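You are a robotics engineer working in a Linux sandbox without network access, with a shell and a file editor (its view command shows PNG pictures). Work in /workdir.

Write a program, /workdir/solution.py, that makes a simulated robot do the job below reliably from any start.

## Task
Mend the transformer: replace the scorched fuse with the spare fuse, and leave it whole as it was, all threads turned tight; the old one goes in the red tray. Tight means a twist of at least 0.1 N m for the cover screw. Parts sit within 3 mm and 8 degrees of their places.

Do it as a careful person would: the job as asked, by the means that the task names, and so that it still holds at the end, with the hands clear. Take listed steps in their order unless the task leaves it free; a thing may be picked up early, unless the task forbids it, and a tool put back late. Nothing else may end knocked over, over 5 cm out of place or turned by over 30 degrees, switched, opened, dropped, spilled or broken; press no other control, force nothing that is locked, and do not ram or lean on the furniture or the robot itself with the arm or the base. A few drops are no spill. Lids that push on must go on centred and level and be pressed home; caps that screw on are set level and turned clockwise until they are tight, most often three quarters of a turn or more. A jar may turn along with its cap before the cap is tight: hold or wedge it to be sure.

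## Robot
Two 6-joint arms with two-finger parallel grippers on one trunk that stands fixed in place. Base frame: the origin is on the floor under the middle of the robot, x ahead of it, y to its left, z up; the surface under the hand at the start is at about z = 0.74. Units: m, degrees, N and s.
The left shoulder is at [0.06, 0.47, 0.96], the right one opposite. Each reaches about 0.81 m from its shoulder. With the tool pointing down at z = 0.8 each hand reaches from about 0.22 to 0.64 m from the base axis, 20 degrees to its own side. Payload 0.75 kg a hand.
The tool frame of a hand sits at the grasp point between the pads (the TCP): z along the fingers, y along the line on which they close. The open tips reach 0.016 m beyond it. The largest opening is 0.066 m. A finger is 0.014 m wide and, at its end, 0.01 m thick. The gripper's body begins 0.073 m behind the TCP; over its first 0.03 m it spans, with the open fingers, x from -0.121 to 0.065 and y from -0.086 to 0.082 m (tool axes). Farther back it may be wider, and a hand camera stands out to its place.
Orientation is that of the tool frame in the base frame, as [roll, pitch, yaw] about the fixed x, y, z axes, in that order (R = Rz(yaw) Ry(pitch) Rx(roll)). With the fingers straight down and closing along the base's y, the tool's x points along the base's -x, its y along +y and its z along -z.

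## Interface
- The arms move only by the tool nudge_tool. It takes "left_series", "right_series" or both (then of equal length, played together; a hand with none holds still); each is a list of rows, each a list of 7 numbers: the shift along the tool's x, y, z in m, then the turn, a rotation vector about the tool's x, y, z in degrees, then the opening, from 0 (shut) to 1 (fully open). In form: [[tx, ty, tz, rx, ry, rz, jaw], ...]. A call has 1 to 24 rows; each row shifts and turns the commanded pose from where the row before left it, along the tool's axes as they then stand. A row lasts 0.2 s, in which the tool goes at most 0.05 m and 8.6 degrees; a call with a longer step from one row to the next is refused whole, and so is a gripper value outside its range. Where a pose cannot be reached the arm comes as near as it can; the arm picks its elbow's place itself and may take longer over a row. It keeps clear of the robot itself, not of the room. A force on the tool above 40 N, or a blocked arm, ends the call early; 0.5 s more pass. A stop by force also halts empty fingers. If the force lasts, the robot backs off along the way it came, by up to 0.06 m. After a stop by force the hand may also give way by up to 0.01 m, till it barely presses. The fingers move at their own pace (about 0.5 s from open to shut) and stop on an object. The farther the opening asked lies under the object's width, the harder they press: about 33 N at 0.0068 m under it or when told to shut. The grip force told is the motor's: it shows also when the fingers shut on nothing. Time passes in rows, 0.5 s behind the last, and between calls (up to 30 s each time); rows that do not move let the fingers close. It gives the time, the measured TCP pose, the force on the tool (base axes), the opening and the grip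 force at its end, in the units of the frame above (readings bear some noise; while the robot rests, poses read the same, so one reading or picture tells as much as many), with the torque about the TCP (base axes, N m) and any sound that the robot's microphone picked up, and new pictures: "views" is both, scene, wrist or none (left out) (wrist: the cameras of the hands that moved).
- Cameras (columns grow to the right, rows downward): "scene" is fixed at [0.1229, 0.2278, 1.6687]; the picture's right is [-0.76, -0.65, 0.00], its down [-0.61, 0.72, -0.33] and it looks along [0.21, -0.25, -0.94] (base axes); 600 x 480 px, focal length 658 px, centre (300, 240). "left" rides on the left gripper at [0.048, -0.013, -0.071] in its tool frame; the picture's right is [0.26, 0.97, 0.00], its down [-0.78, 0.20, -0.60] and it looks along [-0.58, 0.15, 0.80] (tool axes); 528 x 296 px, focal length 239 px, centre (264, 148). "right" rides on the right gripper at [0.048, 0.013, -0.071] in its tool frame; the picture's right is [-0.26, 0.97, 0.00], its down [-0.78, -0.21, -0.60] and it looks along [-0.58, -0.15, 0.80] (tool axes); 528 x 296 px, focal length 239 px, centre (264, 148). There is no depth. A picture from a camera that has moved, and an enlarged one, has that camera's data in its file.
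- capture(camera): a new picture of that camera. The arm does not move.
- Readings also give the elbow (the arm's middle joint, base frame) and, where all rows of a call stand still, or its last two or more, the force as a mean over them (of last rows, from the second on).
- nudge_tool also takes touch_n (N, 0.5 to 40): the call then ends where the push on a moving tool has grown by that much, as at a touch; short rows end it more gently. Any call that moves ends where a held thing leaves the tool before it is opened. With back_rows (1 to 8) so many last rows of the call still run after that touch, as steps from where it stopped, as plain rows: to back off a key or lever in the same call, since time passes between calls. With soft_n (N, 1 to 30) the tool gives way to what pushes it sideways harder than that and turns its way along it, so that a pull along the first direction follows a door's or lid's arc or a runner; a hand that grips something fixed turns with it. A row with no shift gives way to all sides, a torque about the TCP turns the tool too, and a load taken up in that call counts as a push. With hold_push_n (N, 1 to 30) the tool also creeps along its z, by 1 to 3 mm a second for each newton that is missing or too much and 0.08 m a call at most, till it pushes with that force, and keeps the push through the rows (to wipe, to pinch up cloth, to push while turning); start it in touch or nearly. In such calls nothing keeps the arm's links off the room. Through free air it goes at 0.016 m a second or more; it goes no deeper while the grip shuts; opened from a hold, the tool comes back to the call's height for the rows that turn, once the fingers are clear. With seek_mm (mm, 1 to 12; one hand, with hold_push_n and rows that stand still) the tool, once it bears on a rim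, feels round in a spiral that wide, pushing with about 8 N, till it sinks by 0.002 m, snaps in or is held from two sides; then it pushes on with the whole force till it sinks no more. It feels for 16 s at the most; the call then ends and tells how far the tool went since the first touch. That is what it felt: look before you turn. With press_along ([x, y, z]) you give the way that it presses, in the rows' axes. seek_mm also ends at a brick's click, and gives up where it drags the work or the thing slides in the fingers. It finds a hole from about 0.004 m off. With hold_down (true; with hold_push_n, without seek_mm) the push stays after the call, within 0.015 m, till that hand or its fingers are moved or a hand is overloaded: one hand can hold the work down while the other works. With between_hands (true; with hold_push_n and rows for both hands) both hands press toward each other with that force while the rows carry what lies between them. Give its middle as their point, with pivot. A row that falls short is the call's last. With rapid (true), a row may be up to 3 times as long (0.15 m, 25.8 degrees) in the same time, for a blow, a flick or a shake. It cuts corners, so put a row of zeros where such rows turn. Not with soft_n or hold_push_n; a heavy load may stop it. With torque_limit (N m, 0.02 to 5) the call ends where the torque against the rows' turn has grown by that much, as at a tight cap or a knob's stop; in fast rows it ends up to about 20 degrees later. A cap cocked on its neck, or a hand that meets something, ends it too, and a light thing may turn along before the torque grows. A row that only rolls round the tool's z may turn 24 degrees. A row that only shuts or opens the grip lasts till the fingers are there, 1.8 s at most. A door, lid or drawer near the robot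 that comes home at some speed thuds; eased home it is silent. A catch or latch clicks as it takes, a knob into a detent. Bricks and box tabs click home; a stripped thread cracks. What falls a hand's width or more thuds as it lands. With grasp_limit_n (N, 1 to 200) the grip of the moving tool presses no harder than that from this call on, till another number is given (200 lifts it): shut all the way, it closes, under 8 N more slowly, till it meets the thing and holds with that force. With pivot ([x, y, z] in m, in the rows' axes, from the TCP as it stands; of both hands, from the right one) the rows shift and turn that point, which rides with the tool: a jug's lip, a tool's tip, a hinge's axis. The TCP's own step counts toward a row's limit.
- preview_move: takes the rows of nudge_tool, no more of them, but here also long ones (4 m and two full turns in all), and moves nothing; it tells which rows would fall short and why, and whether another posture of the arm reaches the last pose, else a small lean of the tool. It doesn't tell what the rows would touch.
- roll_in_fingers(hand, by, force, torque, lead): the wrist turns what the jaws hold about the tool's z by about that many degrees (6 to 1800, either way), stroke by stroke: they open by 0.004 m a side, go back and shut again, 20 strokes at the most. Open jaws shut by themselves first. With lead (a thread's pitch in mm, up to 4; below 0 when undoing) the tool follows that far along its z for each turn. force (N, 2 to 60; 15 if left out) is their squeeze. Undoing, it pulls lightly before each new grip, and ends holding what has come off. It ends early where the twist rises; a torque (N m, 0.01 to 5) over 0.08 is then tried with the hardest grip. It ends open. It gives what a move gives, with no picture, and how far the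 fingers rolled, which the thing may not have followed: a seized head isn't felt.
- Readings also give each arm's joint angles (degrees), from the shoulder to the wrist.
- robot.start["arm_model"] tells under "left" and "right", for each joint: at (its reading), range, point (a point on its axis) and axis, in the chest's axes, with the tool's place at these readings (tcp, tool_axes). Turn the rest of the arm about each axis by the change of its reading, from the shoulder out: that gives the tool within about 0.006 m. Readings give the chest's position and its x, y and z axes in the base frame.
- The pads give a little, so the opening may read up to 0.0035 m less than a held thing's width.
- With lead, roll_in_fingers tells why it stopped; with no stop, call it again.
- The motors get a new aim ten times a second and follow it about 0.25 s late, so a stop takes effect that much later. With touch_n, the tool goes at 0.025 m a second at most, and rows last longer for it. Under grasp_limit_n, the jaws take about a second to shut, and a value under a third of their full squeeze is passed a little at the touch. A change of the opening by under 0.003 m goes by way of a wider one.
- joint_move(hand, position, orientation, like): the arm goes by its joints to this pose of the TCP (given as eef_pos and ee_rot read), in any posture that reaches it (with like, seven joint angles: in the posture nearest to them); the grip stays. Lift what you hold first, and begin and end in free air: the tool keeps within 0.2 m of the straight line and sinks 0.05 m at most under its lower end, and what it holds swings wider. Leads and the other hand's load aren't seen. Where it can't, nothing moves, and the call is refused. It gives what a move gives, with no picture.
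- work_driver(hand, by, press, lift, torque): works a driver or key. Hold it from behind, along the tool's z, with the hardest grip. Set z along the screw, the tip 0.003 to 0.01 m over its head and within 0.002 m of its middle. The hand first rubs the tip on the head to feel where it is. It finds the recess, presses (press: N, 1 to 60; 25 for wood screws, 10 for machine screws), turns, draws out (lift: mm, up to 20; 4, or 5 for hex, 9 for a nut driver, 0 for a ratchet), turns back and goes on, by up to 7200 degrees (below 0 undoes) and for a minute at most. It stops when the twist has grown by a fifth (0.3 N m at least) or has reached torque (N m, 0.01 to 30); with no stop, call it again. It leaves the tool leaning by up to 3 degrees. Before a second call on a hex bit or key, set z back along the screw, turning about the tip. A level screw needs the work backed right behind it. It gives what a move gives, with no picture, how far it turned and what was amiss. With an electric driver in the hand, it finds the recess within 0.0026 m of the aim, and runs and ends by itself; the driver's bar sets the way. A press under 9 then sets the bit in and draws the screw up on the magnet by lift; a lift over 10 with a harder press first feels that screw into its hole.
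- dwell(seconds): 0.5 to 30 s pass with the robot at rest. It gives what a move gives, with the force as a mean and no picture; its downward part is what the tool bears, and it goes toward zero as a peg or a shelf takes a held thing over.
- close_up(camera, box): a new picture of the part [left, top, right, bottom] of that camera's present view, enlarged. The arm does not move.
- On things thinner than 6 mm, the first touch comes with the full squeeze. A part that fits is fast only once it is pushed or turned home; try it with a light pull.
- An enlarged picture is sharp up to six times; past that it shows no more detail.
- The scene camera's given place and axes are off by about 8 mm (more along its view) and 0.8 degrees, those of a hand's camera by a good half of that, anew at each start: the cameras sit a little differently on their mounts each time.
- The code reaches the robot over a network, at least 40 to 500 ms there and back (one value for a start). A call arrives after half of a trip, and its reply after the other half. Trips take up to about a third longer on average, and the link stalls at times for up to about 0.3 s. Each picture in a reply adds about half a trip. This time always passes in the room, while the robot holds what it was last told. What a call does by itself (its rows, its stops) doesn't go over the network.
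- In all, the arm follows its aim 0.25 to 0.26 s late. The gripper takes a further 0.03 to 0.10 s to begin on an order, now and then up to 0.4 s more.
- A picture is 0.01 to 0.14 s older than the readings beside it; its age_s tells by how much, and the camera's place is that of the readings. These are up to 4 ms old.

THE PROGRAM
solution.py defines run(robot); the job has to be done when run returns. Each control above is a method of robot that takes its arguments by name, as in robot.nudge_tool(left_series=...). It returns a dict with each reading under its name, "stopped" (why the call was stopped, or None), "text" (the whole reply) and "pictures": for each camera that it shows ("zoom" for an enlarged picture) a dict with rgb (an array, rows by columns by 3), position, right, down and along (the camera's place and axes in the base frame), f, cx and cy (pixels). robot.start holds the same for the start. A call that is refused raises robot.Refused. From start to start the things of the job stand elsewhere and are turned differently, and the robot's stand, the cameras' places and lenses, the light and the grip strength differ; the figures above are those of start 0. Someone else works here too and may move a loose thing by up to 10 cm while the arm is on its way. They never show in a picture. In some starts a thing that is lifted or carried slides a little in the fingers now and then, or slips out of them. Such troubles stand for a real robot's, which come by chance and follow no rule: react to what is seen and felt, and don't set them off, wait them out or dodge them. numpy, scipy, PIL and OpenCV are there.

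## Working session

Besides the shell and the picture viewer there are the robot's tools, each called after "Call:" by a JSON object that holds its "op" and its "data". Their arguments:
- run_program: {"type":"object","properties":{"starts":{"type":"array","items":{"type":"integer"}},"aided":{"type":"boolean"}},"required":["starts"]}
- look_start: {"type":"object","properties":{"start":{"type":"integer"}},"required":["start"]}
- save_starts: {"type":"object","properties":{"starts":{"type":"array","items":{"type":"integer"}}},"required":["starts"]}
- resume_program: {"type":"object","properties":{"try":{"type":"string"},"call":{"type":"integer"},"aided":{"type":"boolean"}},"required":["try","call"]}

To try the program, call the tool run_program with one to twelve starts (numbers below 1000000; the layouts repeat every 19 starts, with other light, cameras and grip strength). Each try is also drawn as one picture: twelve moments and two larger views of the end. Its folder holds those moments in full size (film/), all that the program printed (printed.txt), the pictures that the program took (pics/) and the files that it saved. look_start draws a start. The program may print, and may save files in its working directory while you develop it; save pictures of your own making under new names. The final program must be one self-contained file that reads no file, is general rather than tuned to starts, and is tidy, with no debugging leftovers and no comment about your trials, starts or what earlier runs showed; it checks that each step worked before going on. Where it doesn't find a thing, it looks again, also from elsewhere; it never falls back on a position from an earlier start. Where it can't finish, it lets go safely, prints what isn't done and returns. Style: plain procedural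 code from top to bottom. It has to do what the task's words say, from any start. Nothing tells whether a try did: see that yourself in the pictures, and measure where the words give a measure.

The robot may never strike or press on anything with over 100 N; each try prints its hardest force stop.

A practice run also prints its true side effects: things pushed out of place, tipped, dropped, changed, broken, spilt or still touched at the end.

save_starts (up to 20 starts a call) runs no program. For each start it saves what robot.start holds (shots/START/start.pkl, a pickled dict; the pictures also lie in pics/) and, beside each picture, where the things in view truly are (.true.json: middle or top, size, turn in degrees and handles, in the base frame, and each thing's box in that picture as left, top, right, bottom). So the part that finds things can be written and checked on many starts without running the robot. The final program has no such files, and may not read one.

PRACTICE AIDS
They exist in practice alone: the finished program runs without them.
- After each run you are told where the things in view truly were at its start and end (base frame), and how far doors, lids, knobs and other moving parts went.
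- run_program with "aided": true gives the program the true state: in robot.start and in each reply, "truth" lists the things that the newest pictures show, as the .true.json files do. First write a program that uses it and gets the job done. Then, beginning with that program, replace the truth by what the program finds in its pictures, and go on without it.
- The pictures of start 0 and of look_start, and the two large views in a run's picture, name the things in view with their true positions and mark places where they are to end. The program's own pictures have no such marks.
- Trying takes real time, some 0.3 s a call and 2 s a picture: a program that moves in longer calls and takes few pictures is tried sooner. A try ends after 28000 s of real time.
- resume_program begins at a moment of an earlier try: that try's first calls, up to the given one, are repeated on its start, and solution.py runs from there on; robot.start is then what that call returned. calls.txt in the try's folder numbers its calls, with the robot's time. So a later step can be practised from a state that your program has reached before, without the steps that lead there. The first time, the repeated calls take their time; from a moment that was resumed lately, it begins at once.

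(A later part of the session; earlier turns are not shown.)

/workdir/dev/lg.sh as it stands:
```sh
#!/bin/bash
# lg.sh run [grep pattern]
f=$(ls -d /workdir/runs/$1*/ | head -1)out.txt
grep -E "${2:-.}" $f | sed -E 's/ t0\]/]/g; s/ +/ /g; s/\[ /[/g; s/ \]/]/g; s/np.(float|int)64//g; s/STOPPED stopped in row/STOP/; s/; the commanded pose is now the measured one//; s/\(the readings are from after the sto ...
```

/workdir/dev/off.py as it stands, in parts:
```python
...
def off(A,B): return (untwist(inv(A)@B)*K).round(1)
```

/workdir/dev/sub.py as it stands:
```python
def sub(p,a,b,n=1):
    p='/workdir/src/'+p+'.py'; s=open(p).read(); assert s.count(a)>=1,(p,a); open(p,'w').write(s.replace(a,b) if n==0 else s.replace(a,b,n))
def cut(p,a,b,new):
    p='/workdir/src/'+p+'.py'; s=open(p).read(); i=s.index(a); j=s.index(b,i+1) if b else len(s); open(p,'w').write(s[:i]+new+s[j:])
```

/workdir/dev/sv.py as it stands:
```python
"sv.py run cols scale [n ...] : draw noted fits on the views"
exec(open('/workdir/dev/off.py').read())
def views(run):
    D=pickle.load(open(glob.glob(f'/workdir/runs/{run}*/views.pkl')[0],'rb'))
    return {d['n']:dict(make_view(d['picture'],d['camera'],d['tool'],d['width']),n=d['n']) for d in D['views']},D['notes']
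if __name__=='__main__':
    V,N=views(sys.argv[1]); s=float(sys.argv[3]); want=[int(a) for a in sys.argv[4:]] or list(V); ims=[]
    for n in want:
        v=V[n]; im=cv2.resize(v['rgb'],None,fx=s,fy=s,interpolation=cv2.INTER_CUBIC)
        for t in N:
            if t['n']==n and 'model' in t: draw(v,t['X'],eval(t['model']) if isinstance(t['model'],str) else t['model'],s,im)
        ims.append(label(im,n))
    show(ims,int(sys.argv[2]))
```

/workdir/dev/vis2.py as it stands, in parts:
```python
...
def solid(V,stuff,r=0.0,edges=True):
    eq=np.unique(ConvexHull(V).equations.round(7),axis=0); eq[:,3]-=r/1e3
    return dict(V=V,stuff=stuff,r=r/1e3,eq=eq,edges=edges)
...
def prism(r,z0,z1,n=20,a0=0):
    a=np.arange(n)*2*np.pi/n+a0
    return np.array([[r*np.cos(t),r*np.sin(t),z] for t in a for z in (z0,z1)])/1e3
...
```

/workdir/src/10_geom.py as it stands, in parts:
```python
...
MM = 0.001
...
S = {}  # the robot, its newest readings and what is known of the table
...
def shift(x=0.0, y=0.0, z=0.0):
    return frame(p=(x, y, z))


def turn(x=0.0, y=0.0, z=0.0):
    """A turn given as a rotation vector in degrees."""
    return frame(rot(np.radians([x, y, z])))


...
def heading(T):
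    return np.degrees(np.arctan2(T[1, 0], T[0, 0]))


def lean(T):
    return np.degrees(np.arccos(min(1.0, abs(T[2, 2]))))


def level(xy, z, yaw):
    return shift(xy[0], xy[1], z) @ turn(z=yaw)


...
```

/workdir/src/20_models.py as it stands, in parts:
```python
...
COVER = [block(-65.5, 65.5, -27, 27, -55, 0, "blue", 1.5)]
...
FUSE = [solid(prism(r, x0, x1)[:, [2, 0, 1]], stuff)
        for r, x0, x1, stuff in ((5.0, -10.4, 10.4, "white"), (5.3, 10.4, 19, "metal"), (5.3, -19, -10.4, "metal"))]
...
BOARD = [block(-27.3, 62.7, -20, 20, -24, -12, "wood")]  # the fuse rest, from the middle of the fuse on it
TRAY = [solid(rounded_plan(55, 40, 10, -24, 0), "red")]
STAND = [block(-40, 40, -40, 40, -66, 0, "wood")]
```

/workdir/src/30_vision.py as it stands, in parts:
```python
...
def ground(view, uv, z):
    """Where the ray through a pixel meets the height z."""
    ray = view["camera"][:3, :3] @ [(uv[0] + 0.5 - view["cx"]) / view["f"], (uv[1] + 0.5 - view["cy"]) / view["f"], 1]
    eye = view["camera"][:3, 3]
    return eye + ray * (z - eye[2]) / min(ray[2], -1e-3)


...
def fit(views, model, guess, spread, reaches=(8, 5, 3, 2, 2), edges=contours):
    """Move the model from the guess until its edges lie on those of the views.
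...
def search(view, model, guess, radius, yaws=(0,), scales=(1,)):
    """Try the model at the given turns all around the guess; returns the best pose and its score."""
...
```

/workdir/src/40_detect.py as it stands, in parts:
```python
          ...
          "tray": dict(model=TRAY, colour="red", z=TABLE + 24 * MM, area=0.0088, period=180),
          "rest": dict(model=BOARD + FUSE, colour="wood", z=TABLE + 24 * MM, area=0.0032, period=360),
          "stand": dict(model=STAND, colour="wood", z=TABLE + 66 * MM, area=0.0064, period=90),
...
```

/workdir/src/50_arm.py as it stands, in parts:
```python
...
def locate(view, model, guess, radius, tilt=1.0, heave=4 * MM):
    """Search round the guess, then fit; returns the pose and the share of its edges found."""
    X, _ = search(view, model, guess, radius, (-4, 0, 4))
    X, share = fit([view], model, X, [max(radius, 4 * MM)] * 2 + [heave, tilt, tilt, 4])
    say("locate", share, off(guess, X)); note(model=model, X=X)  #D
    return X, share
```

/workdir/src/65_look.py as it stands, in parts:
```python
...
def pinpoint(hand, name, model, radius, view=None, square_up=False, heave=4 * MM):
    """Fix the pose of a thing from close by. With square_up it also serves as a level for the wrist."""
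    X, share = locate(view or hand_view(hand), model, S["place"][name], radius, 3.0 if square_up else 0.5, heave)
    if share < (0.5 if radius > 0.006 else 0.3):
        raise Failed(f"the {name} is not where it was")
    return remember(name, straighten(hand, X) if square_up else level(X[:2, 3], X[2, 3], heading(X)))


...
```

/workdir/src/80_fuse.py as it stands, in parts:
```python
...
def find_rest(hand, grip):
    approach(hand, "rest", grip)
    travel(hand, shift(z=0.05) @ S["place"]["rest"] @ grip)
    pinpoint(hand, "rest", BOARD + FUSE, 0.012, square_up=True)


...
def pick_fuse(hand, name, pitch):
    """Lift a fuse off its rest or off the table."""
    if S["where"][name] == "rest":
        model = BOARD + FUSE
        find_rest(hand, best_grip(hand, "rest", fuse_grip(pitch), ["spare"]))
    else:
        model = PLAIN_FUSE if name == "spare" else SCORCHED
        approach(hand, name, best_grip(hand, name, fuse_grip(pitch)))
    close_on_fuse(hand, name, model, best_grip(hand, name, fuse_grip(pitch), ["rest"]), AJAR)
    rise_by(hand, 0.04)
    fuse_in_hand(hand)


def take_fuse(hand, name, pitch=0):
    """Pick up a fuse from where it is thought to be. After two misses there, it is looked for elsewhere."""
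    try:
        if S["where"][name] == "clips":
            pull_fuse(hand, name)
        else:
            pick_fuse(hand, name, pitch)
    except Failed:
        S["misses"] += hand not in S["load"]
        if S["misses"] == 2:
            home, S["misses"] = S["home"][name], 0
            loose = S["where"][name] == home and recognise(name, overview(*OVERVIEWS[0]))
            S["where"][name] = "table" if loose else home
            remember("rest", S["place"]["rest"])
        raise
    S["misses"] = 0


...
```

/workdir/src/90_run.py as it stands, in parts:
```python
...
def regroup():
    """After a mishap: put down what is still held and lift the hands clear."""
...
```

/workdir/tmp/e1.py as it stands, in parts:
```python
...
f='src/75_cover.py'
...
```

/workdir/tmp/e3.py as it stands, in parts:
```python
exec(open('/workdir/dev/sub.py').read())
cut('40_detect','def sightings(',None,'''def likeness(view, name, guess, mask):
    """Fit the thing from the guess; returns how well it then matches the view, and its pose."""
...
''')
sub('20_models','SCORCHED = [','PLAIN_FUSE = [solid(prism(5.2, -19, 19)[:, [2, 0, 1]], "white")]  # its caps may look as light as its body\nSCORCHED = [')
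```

```bash
cd /workdir && cat > /tmp/e.py <<'EOF'
import sys; sys.path.insert(0,'dev')
from sub import *
sub('20_models','''TRAY = [solid''','''REST = BOARD + FUSE + [solid(prism(5.3, 19, 19.2)[:, [2, 0, 1]], "wood")]  # the fuse's end mirrors the board
TRAY = [solid''')
sub('40_detect','dict(model=BOARD + FUSE,','dict(model=REST,')
sub('80_fuse','pinpoint(hand, "rest", BOARD + FUSE,','pinpoint(hand, "rest", REST,')
sub('80_fuse','        model = BOARD + FUSE\n','        model = REST\n')
sub('80_fuse','''        if S["misses"] == 2:
''','''        if S["misses"] == 2:
            regroup()
''')
sub('50_arm','''    X, _ = search(view, model, guess, radius, (-4, 0, 4))
    X, share = fit([view], model, X, [max(radius, 4 * MM)] * 2 + [heave, tilt, tilt, 4])
''','''    X, share = max((fit([view], model, X, [max(radius, 4 * MM)] * 2 + [heave, tilt, tilt, 4])
                    for X in (search(view, model, guess, radius, (-4, 0, 4))[0], guess)), key=lambda f: f[1])
''')
EOF
python3 /tmp/e.py; dev/lg.sh 047_start57 'MARK|TROUBLE|recognise|locate|shortfall|drawn|SHORT|STOP|rest |in hand|offset|seat' 150 | awk '!/locate/ || NR%1==0' | sed -n '/MARK fit_spare/,$p' | head -90
```

```text
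176 t274 MARK fit_spare
176 t274 shortfall rest .032 .209 [1.33 -9.69 -.66]
178 t278 recognise rest [(0.14)] [.22 .22 .76]
190 t297 recognise rest [(0.97), (0.9), (0.89), (0.24), (0.11), (0.11)] [.22 .22 .77]
192 t304 recognise rest [(0.11)] [.22 .22 .76]
204 t323 recognise rest [(0.96), (0.94), (0.83), (0.24), (0.11), (0.1)] [.22 .22 .77]
206 t330 recognise rest [(0.59)] [.22 .22 .76]
208 t332 locate .568 [3.3 .1 -1. 5.4 5.1 .8]
208 t332 shortfall rest .035 .192 [-13.89 -28.97 -.66]
212 t337 SHORT left row 1 (row 1: the arm would meet the robot's body; short by .0 m and .0 degrees) [66.1, 23.6, .0, 119.8, -11.7, 41.7, 81.6] [.2215
213 t338 SHORT left row 1 (row 1: the arm would meet the robot's body; short by .002 m and .0 degrees) [66.1, 23.7, .0, 119.8, -11.7, 41.6, 81.6] [.22
213 t338 drawn [.14 -.08 -.09 -.09 -.04 .01] F=[.5, -1.7, 4.0] Tz=0.1 w=4.1 
214 t339 SHORT left row 1 (row 1: the arm would meet the robot's body; short by .002 m and .0 degrees) [66.1, 23.7, .0, 119.8, -11.7, 41.6, 81.6] [.22
214 t339 drawn [.04 .12 -.19 .01 -.01 .01] F=[.6, -1.3, 3.7] Tz=0.1 w=4.1 
215 t340 SHORT left row 1 (row 1: the arm would meet the robot's body; short by .002 m and .0 degrees) [66.1, 23.7, .0, 119.8, -11.7, 41.6, 81.6] [.22
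215 t340 drawn [.04 .22 -.29 .01 -.01 .01] F=[-.5, -1.3, 2.1] Tz=0.09 w=4.1 
216 t341 SHORT left row 1 (row 1: the arm would meet the robot's body; short by .002 m and .0 degrees) [66.1, 23.7, .0, 119.9, -11.7, 41.5, 81.6] [.22
216 t341 drawn [.08 .33 -.37 .01 -.02 .03] F=[-.1, -1.0, 3.0] Tz=0.08 w=4.1 
217 t342 SHORT left row 1 (row 1: the arm would meet the robot's body; short by .002 m and .0 degrees) [66.1, 23.7, .0, 119.9, -11.7, 41.5, 81.6] [.22
217 t342 drawn [-.02 .43 -.47 .01 -.02 .03] F=[.8, -2.5, 2.6] Tz=0.07 w=4.1 
218 t342 SHORT left row 1 (row 1: the arm would meet the robot's body; short by .002 m and .0 degrees) [66.1, 23.7, .0, 119.9, -11.7, 41.5, 81.6] [.22
221 t346 recognise rest [(0.08), (0.0)] [.19 .15 .77]
233 t366 recognise rest [(0.97), (0.65), (0.26), (0.11), (0.1), (0.07)] [.22 .22 .77]
235 t374 recognise rest [(0.16), (0.1), (0.07), (0.0)] [.15 .64 .76]
247 t395 recognise rest [(0.96), (0.7), (0.25), (0.11), (0.11), (0.11)] [.22 .22 .76]
249 t404 recognise rest [(0.26)] [.18 .18 .78]
261 t425 recognise rest [(0.95), (0.71), (0.24), (0.22), (0.12), (0.11)] [.22 .22 .76]
263 t433 recognise rest [(0.0)] [.29 .69 .76]
275 t453 recognise rest [(0.97), (0.82), (0.24), (0.12), (0.11), (0.11)] [.22 .22 .77]
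275 t453 TROUBLE fit_spare cannot get a good look at the rest [cover [.292, .236, .767] y-88] [base [.259, -.011, .768] y-103] [screw [.293, .236, .79
275 t453 shortfall rest .025 .216 [-13.89 -28.97 -.66]
277 t464 recognise rest [(0.38)] [.18 .17 .75]
289 t486 recognise rest [(0.96), (0.81), (0.27), (0.19), (0.12), (0.11)] [.22 .22 .76]
291 t496 recognise rest [(0.29)] [.18 .16 .75]
303 t518 recognise rest [(0.96), (0.86), (0.27), (0.18), (0.11), (0.11)] [.22 .22 .76]
305 t529 recognise rest [(0.48)] [.19 .18 .76]
317 t551 recognise rest [(0.95), (0.68), (0.24), (0.15), (0.13), (0.11)] [.22 .22 .76]
319 t562 recognise rest [(0.24)] [.17 .16 .75]
331 t584 recognise rest [(0.96), (0.81), (0.28), (0.23), (0.16), (0.11)] [.22 .22 .77]
331 t584 TROUBLE fit_spare cannot get a good look at the rest [cover [.292, .236, .767] y-88] [base [.259, -.011, .768] y-103] [screw [.293, .236, .79
331 t584 shortfall rest .025 .216 [-13.89 -28.97 -.66]
333 t594 recognise rest [(0.34)] [.18 .17 .75]
345 t615 recognise rest [(0.96), (0.7), (0.25), (0.22), (0.12), (0.12)] [.22 .22 .77]
347 t626 recognise rest [(0.37)] [.18 .15 .75]
359 t648 recognise rest [(0.96), (0.81), (0.25), (0.18), (0.11), (0.11)] [.22 .22 .77]
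361 t659 recognise rest [(0.47)] [.19 .18 .75]
373 t680 recognise rest [(0.96), (0.74), (0.24), (0.17), (0.13), (0.11)] [.22 .22 .76]
375 t691 recognise rest [(0.22)] [.18 .15 .75]
387 t712 recognise rest [(0.96), (0.69), (0.25), (0.11), (0.11), (0.08)] [.22 .22 .76]
387 t712 TROUBLE fit_spare cannot get a good look at the rest [cover [.292, .236, .767] y-88] [base [.259, -.011, .768] y-103] [screw [.293, .236, .79
387 t712 shortfall rest .026 .216 [-13.89 -28.97 -.66]
389 t723 recognise rest [(0.47)] [.18 .17 .75]
401 t745 recognise rest [(0.96), (0.74), (0.27), (0.18), (0.12), (0.11)] [.22 .22 .76]
403 t756 recognise rest [(0.34)] [.17 .16 .75]
415 t778 recognise rest [(0.96), (0.82), (0.25), (0.12), (0.11), (0.09)] [.22 .22 .77]
417 t790 recognise rest [(0.51)] [.19 .18 .75]
419 t793 locate .511 [-5.5 -.2 1.9 -3.5 -3.4 .5]
419 t793 shortfall rest .036 .201 [-11.21 -12.19 -2.78]
424 t800 drawn [10.42 2.09 -.05 .27 .25 -.34] F=[-5.8, 7.2, 5.8] Tz=0.03 w=3.7 
425 t802 drawn [25.19 -.92 .07 -.01 .04 -.59] F=[-5.5, 6.5, 6.3] Tz=-.02 w=3.7 
426 t804 drawn [35.65 -1.46 .44 .01 .1 -.73] F=[-6.9, 6.6, 7.1] Tz=-.04 w=3.8 
430 t808 recognise rest [(0.16)] [.24 .19 .77]
442 t830 recognise rest [(0.94), (0.9), (0.62), (0.21), (0.12), (0.11)] [.25 .22 .77]
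444 t842 recognise rest [(0.12)] [.21 .19 .77]
456 t865 recognise rest [(0.94), (0.82), (0.66), (0.23), (0.11), (0.1)] [.25 .22 .77]
458 t877 recognise rest [(0.58)] [.24 .21 .76]
460 t880 locate .605 [-2.1 1. -.3 -. -2.3 .6]
460 t880 rest [spare [.247, .216, .764] y-85 t9] [rest [.249, .199, .751] y-85]
460 t880 shortfall rest .0 .236 [-9.21 -6.38 -.78]
462 t883 locate .777 [2.4 -12. .3 -3.8 .2 2.5]
462 t883 locate .28 [-6.7 14. -4.6 1. -4.1 3.3]
464 t886 locate .841 [-1.6 -4.8 -.3 -.8 .5 -.4]
465 t886 locate .819 [-. -. -. -.1 .1 .]
467 t889 recognise rest [(0.82), (0.45)] [.26 .21 .76]
469 t893 locate .837 [-.9 -2.2 -.6 2.1 -.4 -.1]
471 t894 locate .809 [-.8 .3 -.1 .1 -.1 .1]
472 t896 STOP 2 (left hand): the force on the tool passed its limit at 40 N 
475 t898 locate .796 [-.7 .9 .2 .3 -. .1]
477 t900 locate .576 [-.3 1.3 .1 .2 -.6 -.1]
480 t903 fuse in hand spare .917 1.0 [.4 . .4 -. .3 .1] [-.84 -.02 11.2]
482 t907 fuse in hand spare .917 .905 [. . -. -. .2 -.] [-.79 -.06 11.23]
483 t907 locate .621 [.3 -11.6 -.7 -.7 -.1 -.2]
485 t909 locate .528 [-.7 1.4 -.9 -.9 -.1 -1.1]
487 t911 locate .47 [-1. 1. 1.2 -.5 -.4 -.9]
504 t939 locate .666 [-2.6 -3.9 1.4 -1.8 -.1 -.3]
505 t939 seated .5 [-.4 -.8 -. -. -.7 1.9] [spare [.25, -.029, .772] y-106 t7] [base [.256, -.007, .768] y-106]
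505 t939 MARK close_transformer
507 t941 locate .742 [2.3 4.2 .3 -2.2 -.8 .1]
507 t941 locate .408 [-2.1 -.2 -.6 -2.1 1.3 .1]
509 t944 locate .731 [-.5 -5. .6 -.5 2.3 .]
```

```bash
cd /workdir && python3 dev/sv.py 047_start57 3 1 178 192 206 208 235 458
```

```text
(no output)
```

View /workdir/tmp/v.png

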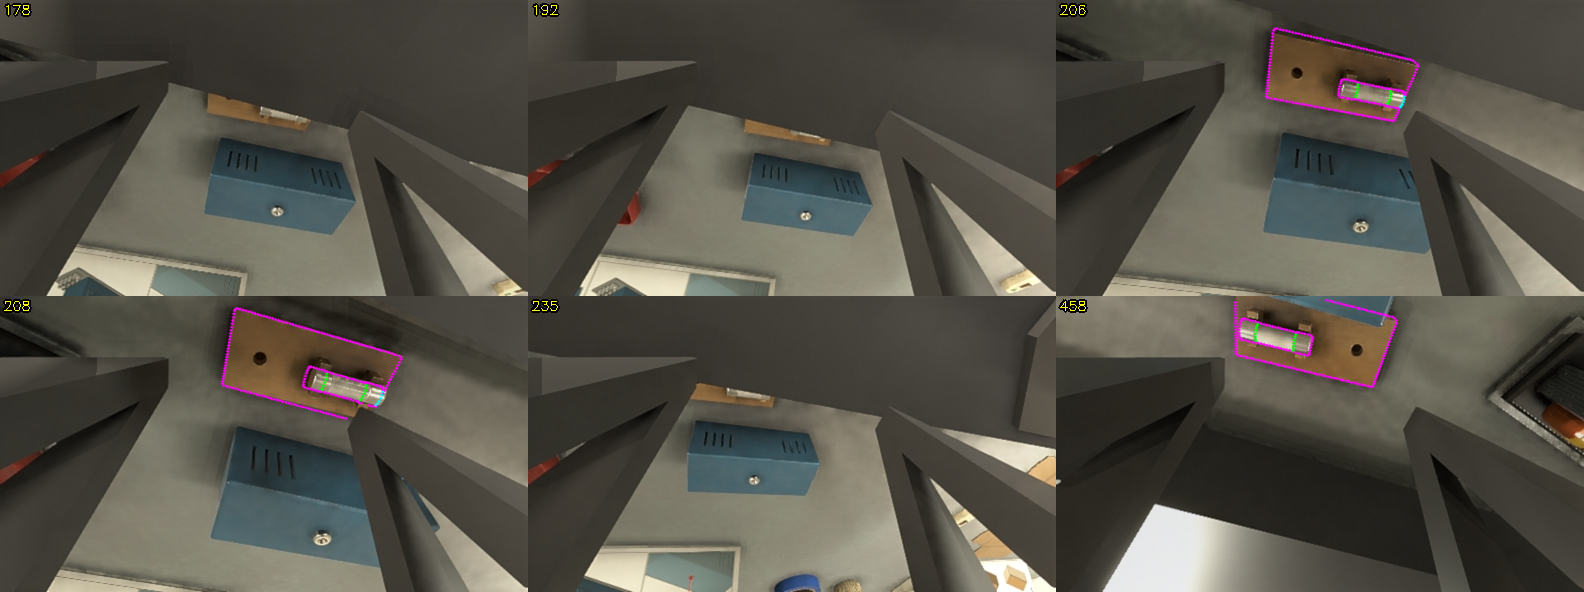

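```bash
cd /workdir && cat > dev/h2.py <<'EOF'
exec(open('/workdir/dev/sv.py').read().split("if __name__")[0])
V,N=views('047_start57')
A=[]
for n,uv in ((178,(250,98)),(192,(240,120)),(206,(330,40)),(235,(250,97))):
    v=V[n]; C=v['camera'][:3,3]; P=ground(v,np.array(uv),0.74); print(n,C*1e3,P*1e3, [round(ground(v,np.array(uv),z)[0]*1e3) for z in (0.8,0.82,0.84,0.86)])
for n in (206,208,419,460):
    Xs=[t['X'] for t in N if t['n']==n and 'model' in t]; X0=Xs[0]; print(n,X0[:3,3]*1e3,lean(X0))
    G=level(X0[:2,3],X0[2,3],heading(X0))
    X,s=locate(V[n],REST,G,0.012,3.0); print('   ',s,off(G,X))
    r=sorted(((round(s,2),tuple(off(G,X))) for X,s in (fit([V[n]],REST,G@turn(a,b)@shift(x),[.012,.012,.004,3,3,4]) for a in (-4,0,4) for b in (-4,0,4) for x in (-.005,0,.005))),reverse=True)
    for q in r[:3]: print('      ',q[0],np.array(q[1]))
EOF
python3 dev/h2.py;  dev/lg.sh 047_start57 'locate|TROUBLE|offset|in hand|seat ' 130 | sed -n '/^509/,$p' | head -30
```

```text
178 [133.26 175.27 935.38] [226.   190.07 740.  ] [198, 188, 179, 169]
192 [113.2  159.55 962.18] [230.66 179.57 740.  ] [199, 188, 178, 167]
206 [175.51 165.59 900.52] [190.01 218.52 740.  ] [185, 183, 181, 179]
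235 [ 98.85 173.05 967.29] [167.79 220.18 740.  ] [150, 144, 137, 131]
206 [217.88 216.18 763.52] 1.658007506962241
    0.6495327102803738 [ 0.3  0.  -0.   0.9 -0.5  0.3]
       0.67 [ 1.2  3.5 -8.8  2.6 -0.7  0.3]
       0.67 [-4.6  3.8 -9.4  2.3 -1.3  0.1]
       0.66 [ 1.6  3.4 -8.2  2.2  0.5  0.8]
208 [218.29 212.88 762.57] 7.415047306009173
    0.5619469026548672 [-1.   1.4 -3.7  1.8  1.4  0.2]
       0.67 [-1.5  2.1 -5.7  2.2 -1.1 -0.9]
       0.66 [-1.5  2.1 -5.8  2.4 -1.1 -1. ]
       0.65 [-1.4  1.9 -5.3  2.4 -0.3 -0.7]
419 [185.92 186.48 753.72] 4.8902130651407365
    0.6238095238095238 [-7.2  0.5  0.6 -4.1 -2.3 -0.3]
       0.68 [-7.7  0.4  0.4 -4.6 -3.2  0.1]
       0.68 [-8.1 -0.3 -2.  -3.8 -6.   0.5]
       0.68 [-8.1 -0.4 -2.1 -3.6 -6.1  0.5]
460 [237.02 208.67 761.3 ] 2.3266430627010344
    0.5980861244019139 [ 0.6  0.   0.1 -0.3 -1.  -0.4]
       0.6 [ 0.6  0.1  0.1 -0.6 -0.8 -0.5]
       0.6 [ 0.6  0.   0.1 -0.3 -0.9 -0.5]
       0.6 [ 0.6  0.   0.1 -0.3 -0.9 -0.5]
509 t944 locate .731 [-.5 -5. .6 -.5 2.3 .]
510 t944 locate .721 [-.4 -.2 .2 . . -.1]
512 t946 locate .723 [-.6 2.2 -.7 .5 -1.1 -.]
514 t948 locate .731 [-.2 -.1 .2 -.4 -.5 .]
515 t948 seat [267.18 2.73 797.75] 797.311 [base [.256, -.007, .768] y-106]
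519 t954 locate .685 [-9.6 -1.8 -5.1 -.5 .1 .1]
522 t956 locate .725 [-3.2 2.4 -6. -. -.3 -.2]
526 t960 locate .678 [.5 -.6 .1 . -.6 -.]
528 t962 cover in hand .661 [.8 .1 . . -.6 .1] F=[-2.2, 2.2, 3.1] Tz=0.02 w=53.7 [cover [.303, .229, .768] y-84]
531 t967 cover in hand .625 [-.4 -.1 .2 -.2 -.3 -.2] F=[-.6, .1, -9.0] Tz=0.09 w=53.7 [cover [.303, .23, .837] y-85]
533 t971 cover in hand .661 [.8 . .1 -.1 .3 .1] F=[-4.0, 7.7, -.7] Tz=-.03 w=53.7 [cover [.251, -.012, .845] y-105 t1]
537 t978 cover in hand .664 [1.7 -. -.1 .1 .1 -.] F=[.7, -2.4, 5.7] Tz=0.05 w=53.5 [cover [.256, -.014, .819] y-105 t1]
539 t981 cover in hand .673 [.8 -.1 -.4 -. 10. -.2] F=[1.5, -6.6, 11.6] Tz=0.0 w=53.5 [cover [.255, -.015, .809] y-106 t9]
539 t981 TROUBLE close_transformer the cover meets something on its way down [cover [.255, -.015, .809] y-106 t9] [base [.256, -.0
542 t994 cover in hand .667 [-. -.1 -.1 -.1 1.4 .] F=[1.7, -1.7, 2.8] Tz=-.1 w=53.8 [cover [.342, .22, .838] y-84 t3]
546 t1000 cover in hand .55 [-. . -. . .1 .] F=[1.1, -2.3, 4.1] Tz=-.16 w=53.8 [cover [.333, .219, .812] y-85]
548 t1004 cover in hand .705 [.3 -.9 1.8 -1.2 -4.1 -3.3] F=[2.3, -1.1, 4.3] Tz=-.11 w=53.8 [cover [.332, .22, .796] y-85]
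548 t1004 TROUBLE close_transformer the cover meets something on its way down [cover [.332, .22, .796] y-85] [base [.256, -.007, .
551 t1016 cover in hand .705 [-. -.2 .1 .1 .4 .3] F=[-6.4, 4.1, -.8] Tz=0.08 w=53.8 [cover [.333, .221, .836] y-82 t5]
555 t1021 cover in hand .685 [-.2 -1.4 1.8 -.2 1.3 1.1] F=[.4, .5, 1.6] Tz=0.01 w=53.8 [cover [.333, .224, .807] y-82 t5]
557 t1024 cover in hand .639 [. -.1 -. .2 -.1 -.] F=[1.2, -2.0, 3.7] Tz=-.1 w=53.8 [cover [.336, .22, .792] y-83 t3]
559 t1027 cover in hand .667 [-.4 -.2 .2 .1 -. .] F=[1.8, -1.4, 2.5] Tz=-.04 w=53.8 [cover [.336, .221, .778] y-83 t3]
562 t1033 cover in hand .679 [-.4 -.2 .5 -.2 -.5 .1] F=[1.0, .0, 2.7] Tz=-.08 w=53.8 [cover [.338, .22, .77] y-83 t2]
562 t1033 offset [. 1.7 9.3 .2 -.8 .2] F=[1.0, .0, 2.7] Tz=-.08 w=53.8 
562 t1033 TROUBLE close_transformer the cover cannot be put down [cover [.338, .22, .77] y-83 t2] [base [.256, -.007, .768] y-106]
565 t1045 cover in hand .709 [. .7 -1. .3 -.7 -.5] F=[.0, .5, -8.0] Tz=0.07 w=53.8 [cover [.336, .219, .836] y-83 t3]
569 t1051 cover in hand .697 [. -.9 1.2 -.2 1. .8] F=[1.9, -.7, 4.0] Tz=-.11 w=53.8 [cover [.335, .222, .803] y-82 t4]
571 t1055 cover in hand .701 [.1 -1. 1.2 .1 1. .8] F=[.9, -1.5, 3.8] Tz=-.1 w=53.8 [cover [.337, .221, .792] y-83 t3]
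573 t1058 cover in hand .726 [-.6 -1.1 1.2 .4 1. .8] F=[2.5, -1.7, 3.9] Tz=-.09 w=53.8 [cover [.336, .22, .778] y-84 t2]
576 t1064 cover in hand .72 [.2 -1.1 1.3 .3 .4 .8] F=[.4, .4, 2.9] Tz=-.08 w=53.8 [cover [.337, .219, .769] y-84 t1]
```

```bash
cd /workdir && cat > dev/h2.py <<'EOF'
exec(open('/workdir/dev/sv.py').read().split("if __name__")[0])
V,N=views('047_start57')
for n in (507,509,512,514,519,526,528,533,537,539):
    T=V[n]['tool']; print(n,T[:3,3]*1e3,round(heading(T)),round(lean(T),1))
EOF
python3 dev/h2.py; python3 dev/sv.py 047_start57 3 1 514 526 528 533 537 539
```

```text
507 [268.13  44.59 851.63] 78 0.3
509 [250.42 -32.8  833.65] 77 2.5
512 [263.09  -2.06 829.56] 78 0.5
514 [265.52  -3.   823.76] 77 1.0
519 [309.04 237.17 847.51] 98 1.4
526 [312.45 248.59 789.58] 98 0.3
528 [312.45 248.59 789.48] 98 0.3
533 [264.43   5.77 865.43] 77 1.6
537 [268.66   3.96 839.95] 77 0.5
539 [266.98  -0.64 832.65] 77 1.3
```

View /workdir/tmp/v.png

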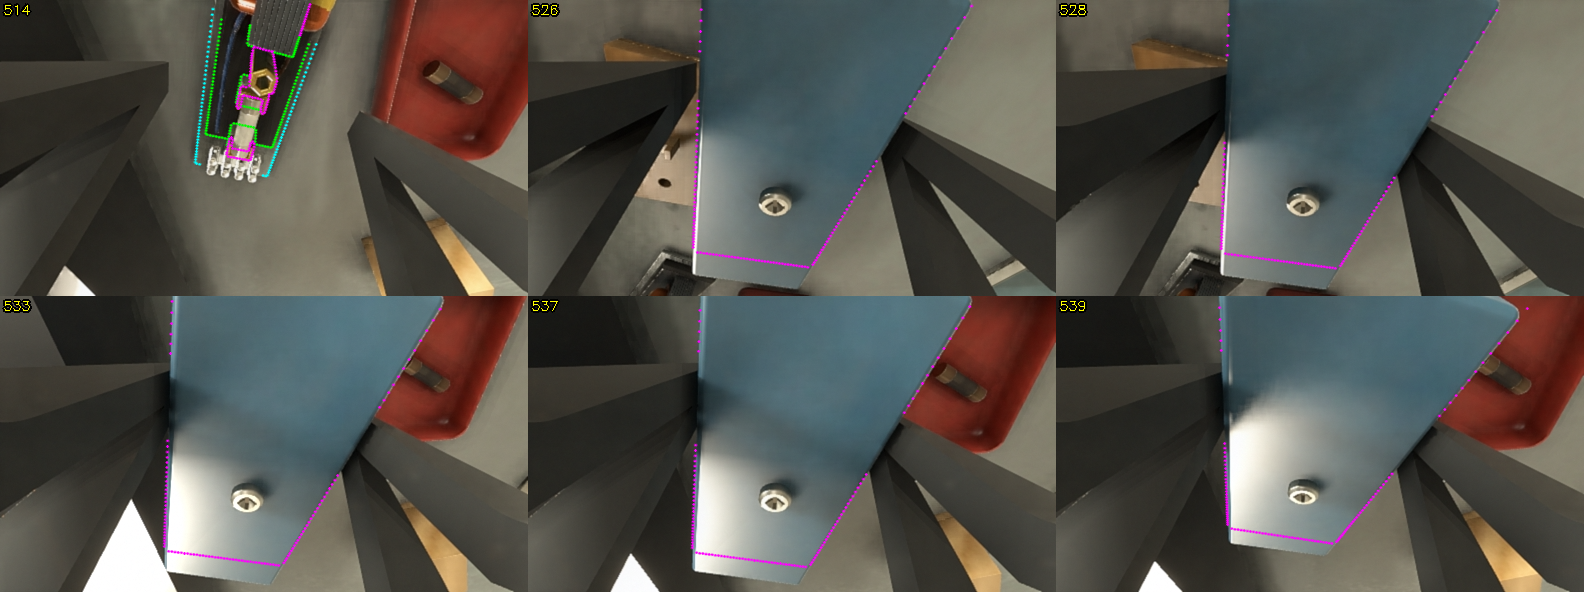

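```bash
cd /workdir && python3 dev/sv.py 047_start57 3 1 517 519 522
```

```text
(no output)
```

View /workdir/tmp/v.png

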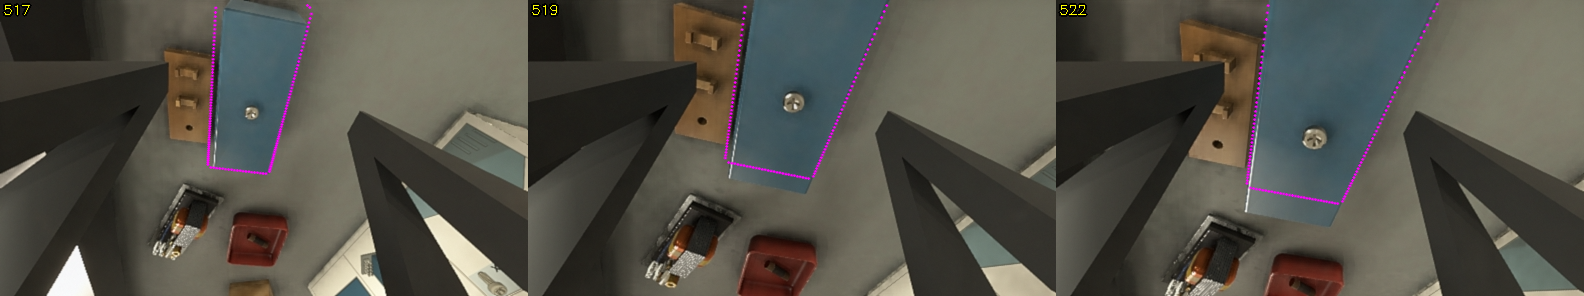

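```bash
cd /workdir && cat > dev/h2.py <<'EOF'
exec(open('/workdir/dev/sv.py').read().split("if __name__")[0])
V,N=views('047_start57')
X0=[t['X'] for t in N if t['n']==517 and 'model' in t][0]; G=level(X0[:2,3],X0[2,3],heading(X0)); print(G[:3,3]*1e3)
X,s=locate(V[519],COVER,G,0.012,3.0); print('   ',s,off(G,X))
for n in (519,522,526):
  r=sorted(((round(s,2),tuple(off(G,X))) for X,s in (fit([V[n]],COVER,G@shift(x,y,z),[.012,.012,.004,3,3,4]) for y in (-.004,0,.004) for z in (-.008,0) for x in (-.008,0,.008))),reverse=True)
  for q in r[:1]+r[8:9]+r[-1:]: print(n,'      ',q[0],np.array(q[1]))
EOF
python3 dev/h2.py; dev/lg.sh 047_start54 | sed -n '/MARK tighten/,$p' | grep -E 'inspect|TROUBLE|SHORT|lag|locate' | cut -c1-170 | tail -32
```

```text
[312.03 235.65 805.01]
    0.9606299212598425 [ -9.6  -0.2 -11.4  -0.5   0.5  -0.1]
519        0.97 [ -9.6  -0.2 -11.5  -0.4   0.4  -0.1]
519        0.87 [-4.   1.9 -5.3 -0.6 -0.1  0.1]
519        0.33 [-8.1 -1.7  0.   0.   0.  -0.1]
522        0.98 [-10.   -2.7 -11.2  -0.8   0.5  -0.3]
522        0.65 [ 4.7  1.8 -0.7 -0.8  0.6 -0.4]
522        0.01 [ 8.   2.7 -8.  -0.   0.  -0. ]
526        0.92 [ -9.8  -1.9 -11.   -1.2   0.7  -0.4]
526        0.52 [ 6.7  4.5 -0.9 -0.6  0.1 -0.1]
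526        0.02 [-0.4  0.4  0.1  0.   0.1 -0. ]
543 t782 inspect 2.737 [2.25 -.26] [screw [.228, -.039, .796] y2] [cover [.229, -.038, .772] y-82]
543 t782 TROUBLE tighten_screw the cover screw sticks before it is down [cover [.229, -.038, .772] y-82] [base [.23, -.053, .768] y-82] [screw [.228, -.039, .796] y2] [sp
549 t792 locate .991 [.3 -2.3 .3 1.3 .8 .2]
551 t794 locate .384 [1.1 1.6 -. .2 -. -1.4]
556 t799 locate .574 [-.7 .3 -. .2 -.2 1.2]
565 t812 locate .511 [-.7 1.9 . .1 .2 -.5]
566 t812 lag 30.99 rise 2.737 
572 t823 locate .526 [-2.5 1.3 -. . . -.1]
573 t823 lag 29.086 rise 2.737 
580 t835 locate .716 [-1.6 1.4 -. .5 -. -.2]
581 t835 lag 40.334 rise 2.737 
583 t841 locate .962 [-3.6 4.1 -1.3 -1.6 -.6 -.2]
584 t841 inspect 2.556 [2.23 -.56] [screw [.229, -.04, .796] y-3] [cover [.23, -.04, .772] y-83]
584 t841 TROUBLE tighten_screw the cover screw sticks before it is down [cover [.23, -.04, .772] y-83] [base [.231, -.054, .768] y-83] [screw [.229, -.04, .796] y-3] [spa
590 t851 locate 1.0 [. -2.3 .5 2. .1 -.]
592 t852 locate .579 [1.5 .5 . .7 -.4 -.5]
597 t857 locate .761 [-.8 -.5 -. .6 -.1 .3]
598 t857 TROUBLE tighten_screw the cover screw is not to be seen [cover [.23, -.04, .772] y-83] [base [.231, -.054, .768] y-83] [screw [.229, -.04, .796] y-3] [spare [.23
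604 t871 locate .942 [-2.1 -1.1 .3 -.4 -1.6 -.8]
606 t873 locate .978 [1.1 -.4 -. .8 . -.4]
611 t878 locate .753 [-2.4 -1.5 -. -.1 -. -.]
620 t894 locate .671 [-3.8 -.1 -. -. . .]
621 t894 lag 4.917 rise 1.893 
628 t906 locate .72 [6.2 1.8 . . .1 1.2]
629 t906 lag .0 rise 1.893 
635 t917 locate .452 [5.2 .6 -. -. -. .2]
636 t917 lag 36.295 rise 1.893 
646 t934 locate .495 [5.8 1. -. .1 -.2 -.4]
647 t934 TROUBLE tighten_screw the cover screw is not to be seen [cover [.233, -.05, .772] y-82] [base [.234, -.064, .768] y-81] [screw [.232, -.05, .796] y-2] [spare [.2
653 t947 locate .983 [-2.5 .5 .2 -1.9 1. -.2]
655 t948 locate .412 [-1. -2.1 . -.4 -.2 1.1]
656 t948 TROUBLE tighten_screw the cover screw is not to be seen [cover [.233, -.05, .772] y-82] [base [.234, -.064, .768] y-81] [screw [.232, -.05, .796] y-2] [spare [.2
```

```bash
cd /workdir && python3 dev/sv.py 047_start54 4 0.75 542 543 597 598 646 647 655 656
```

```text
(no output)
```

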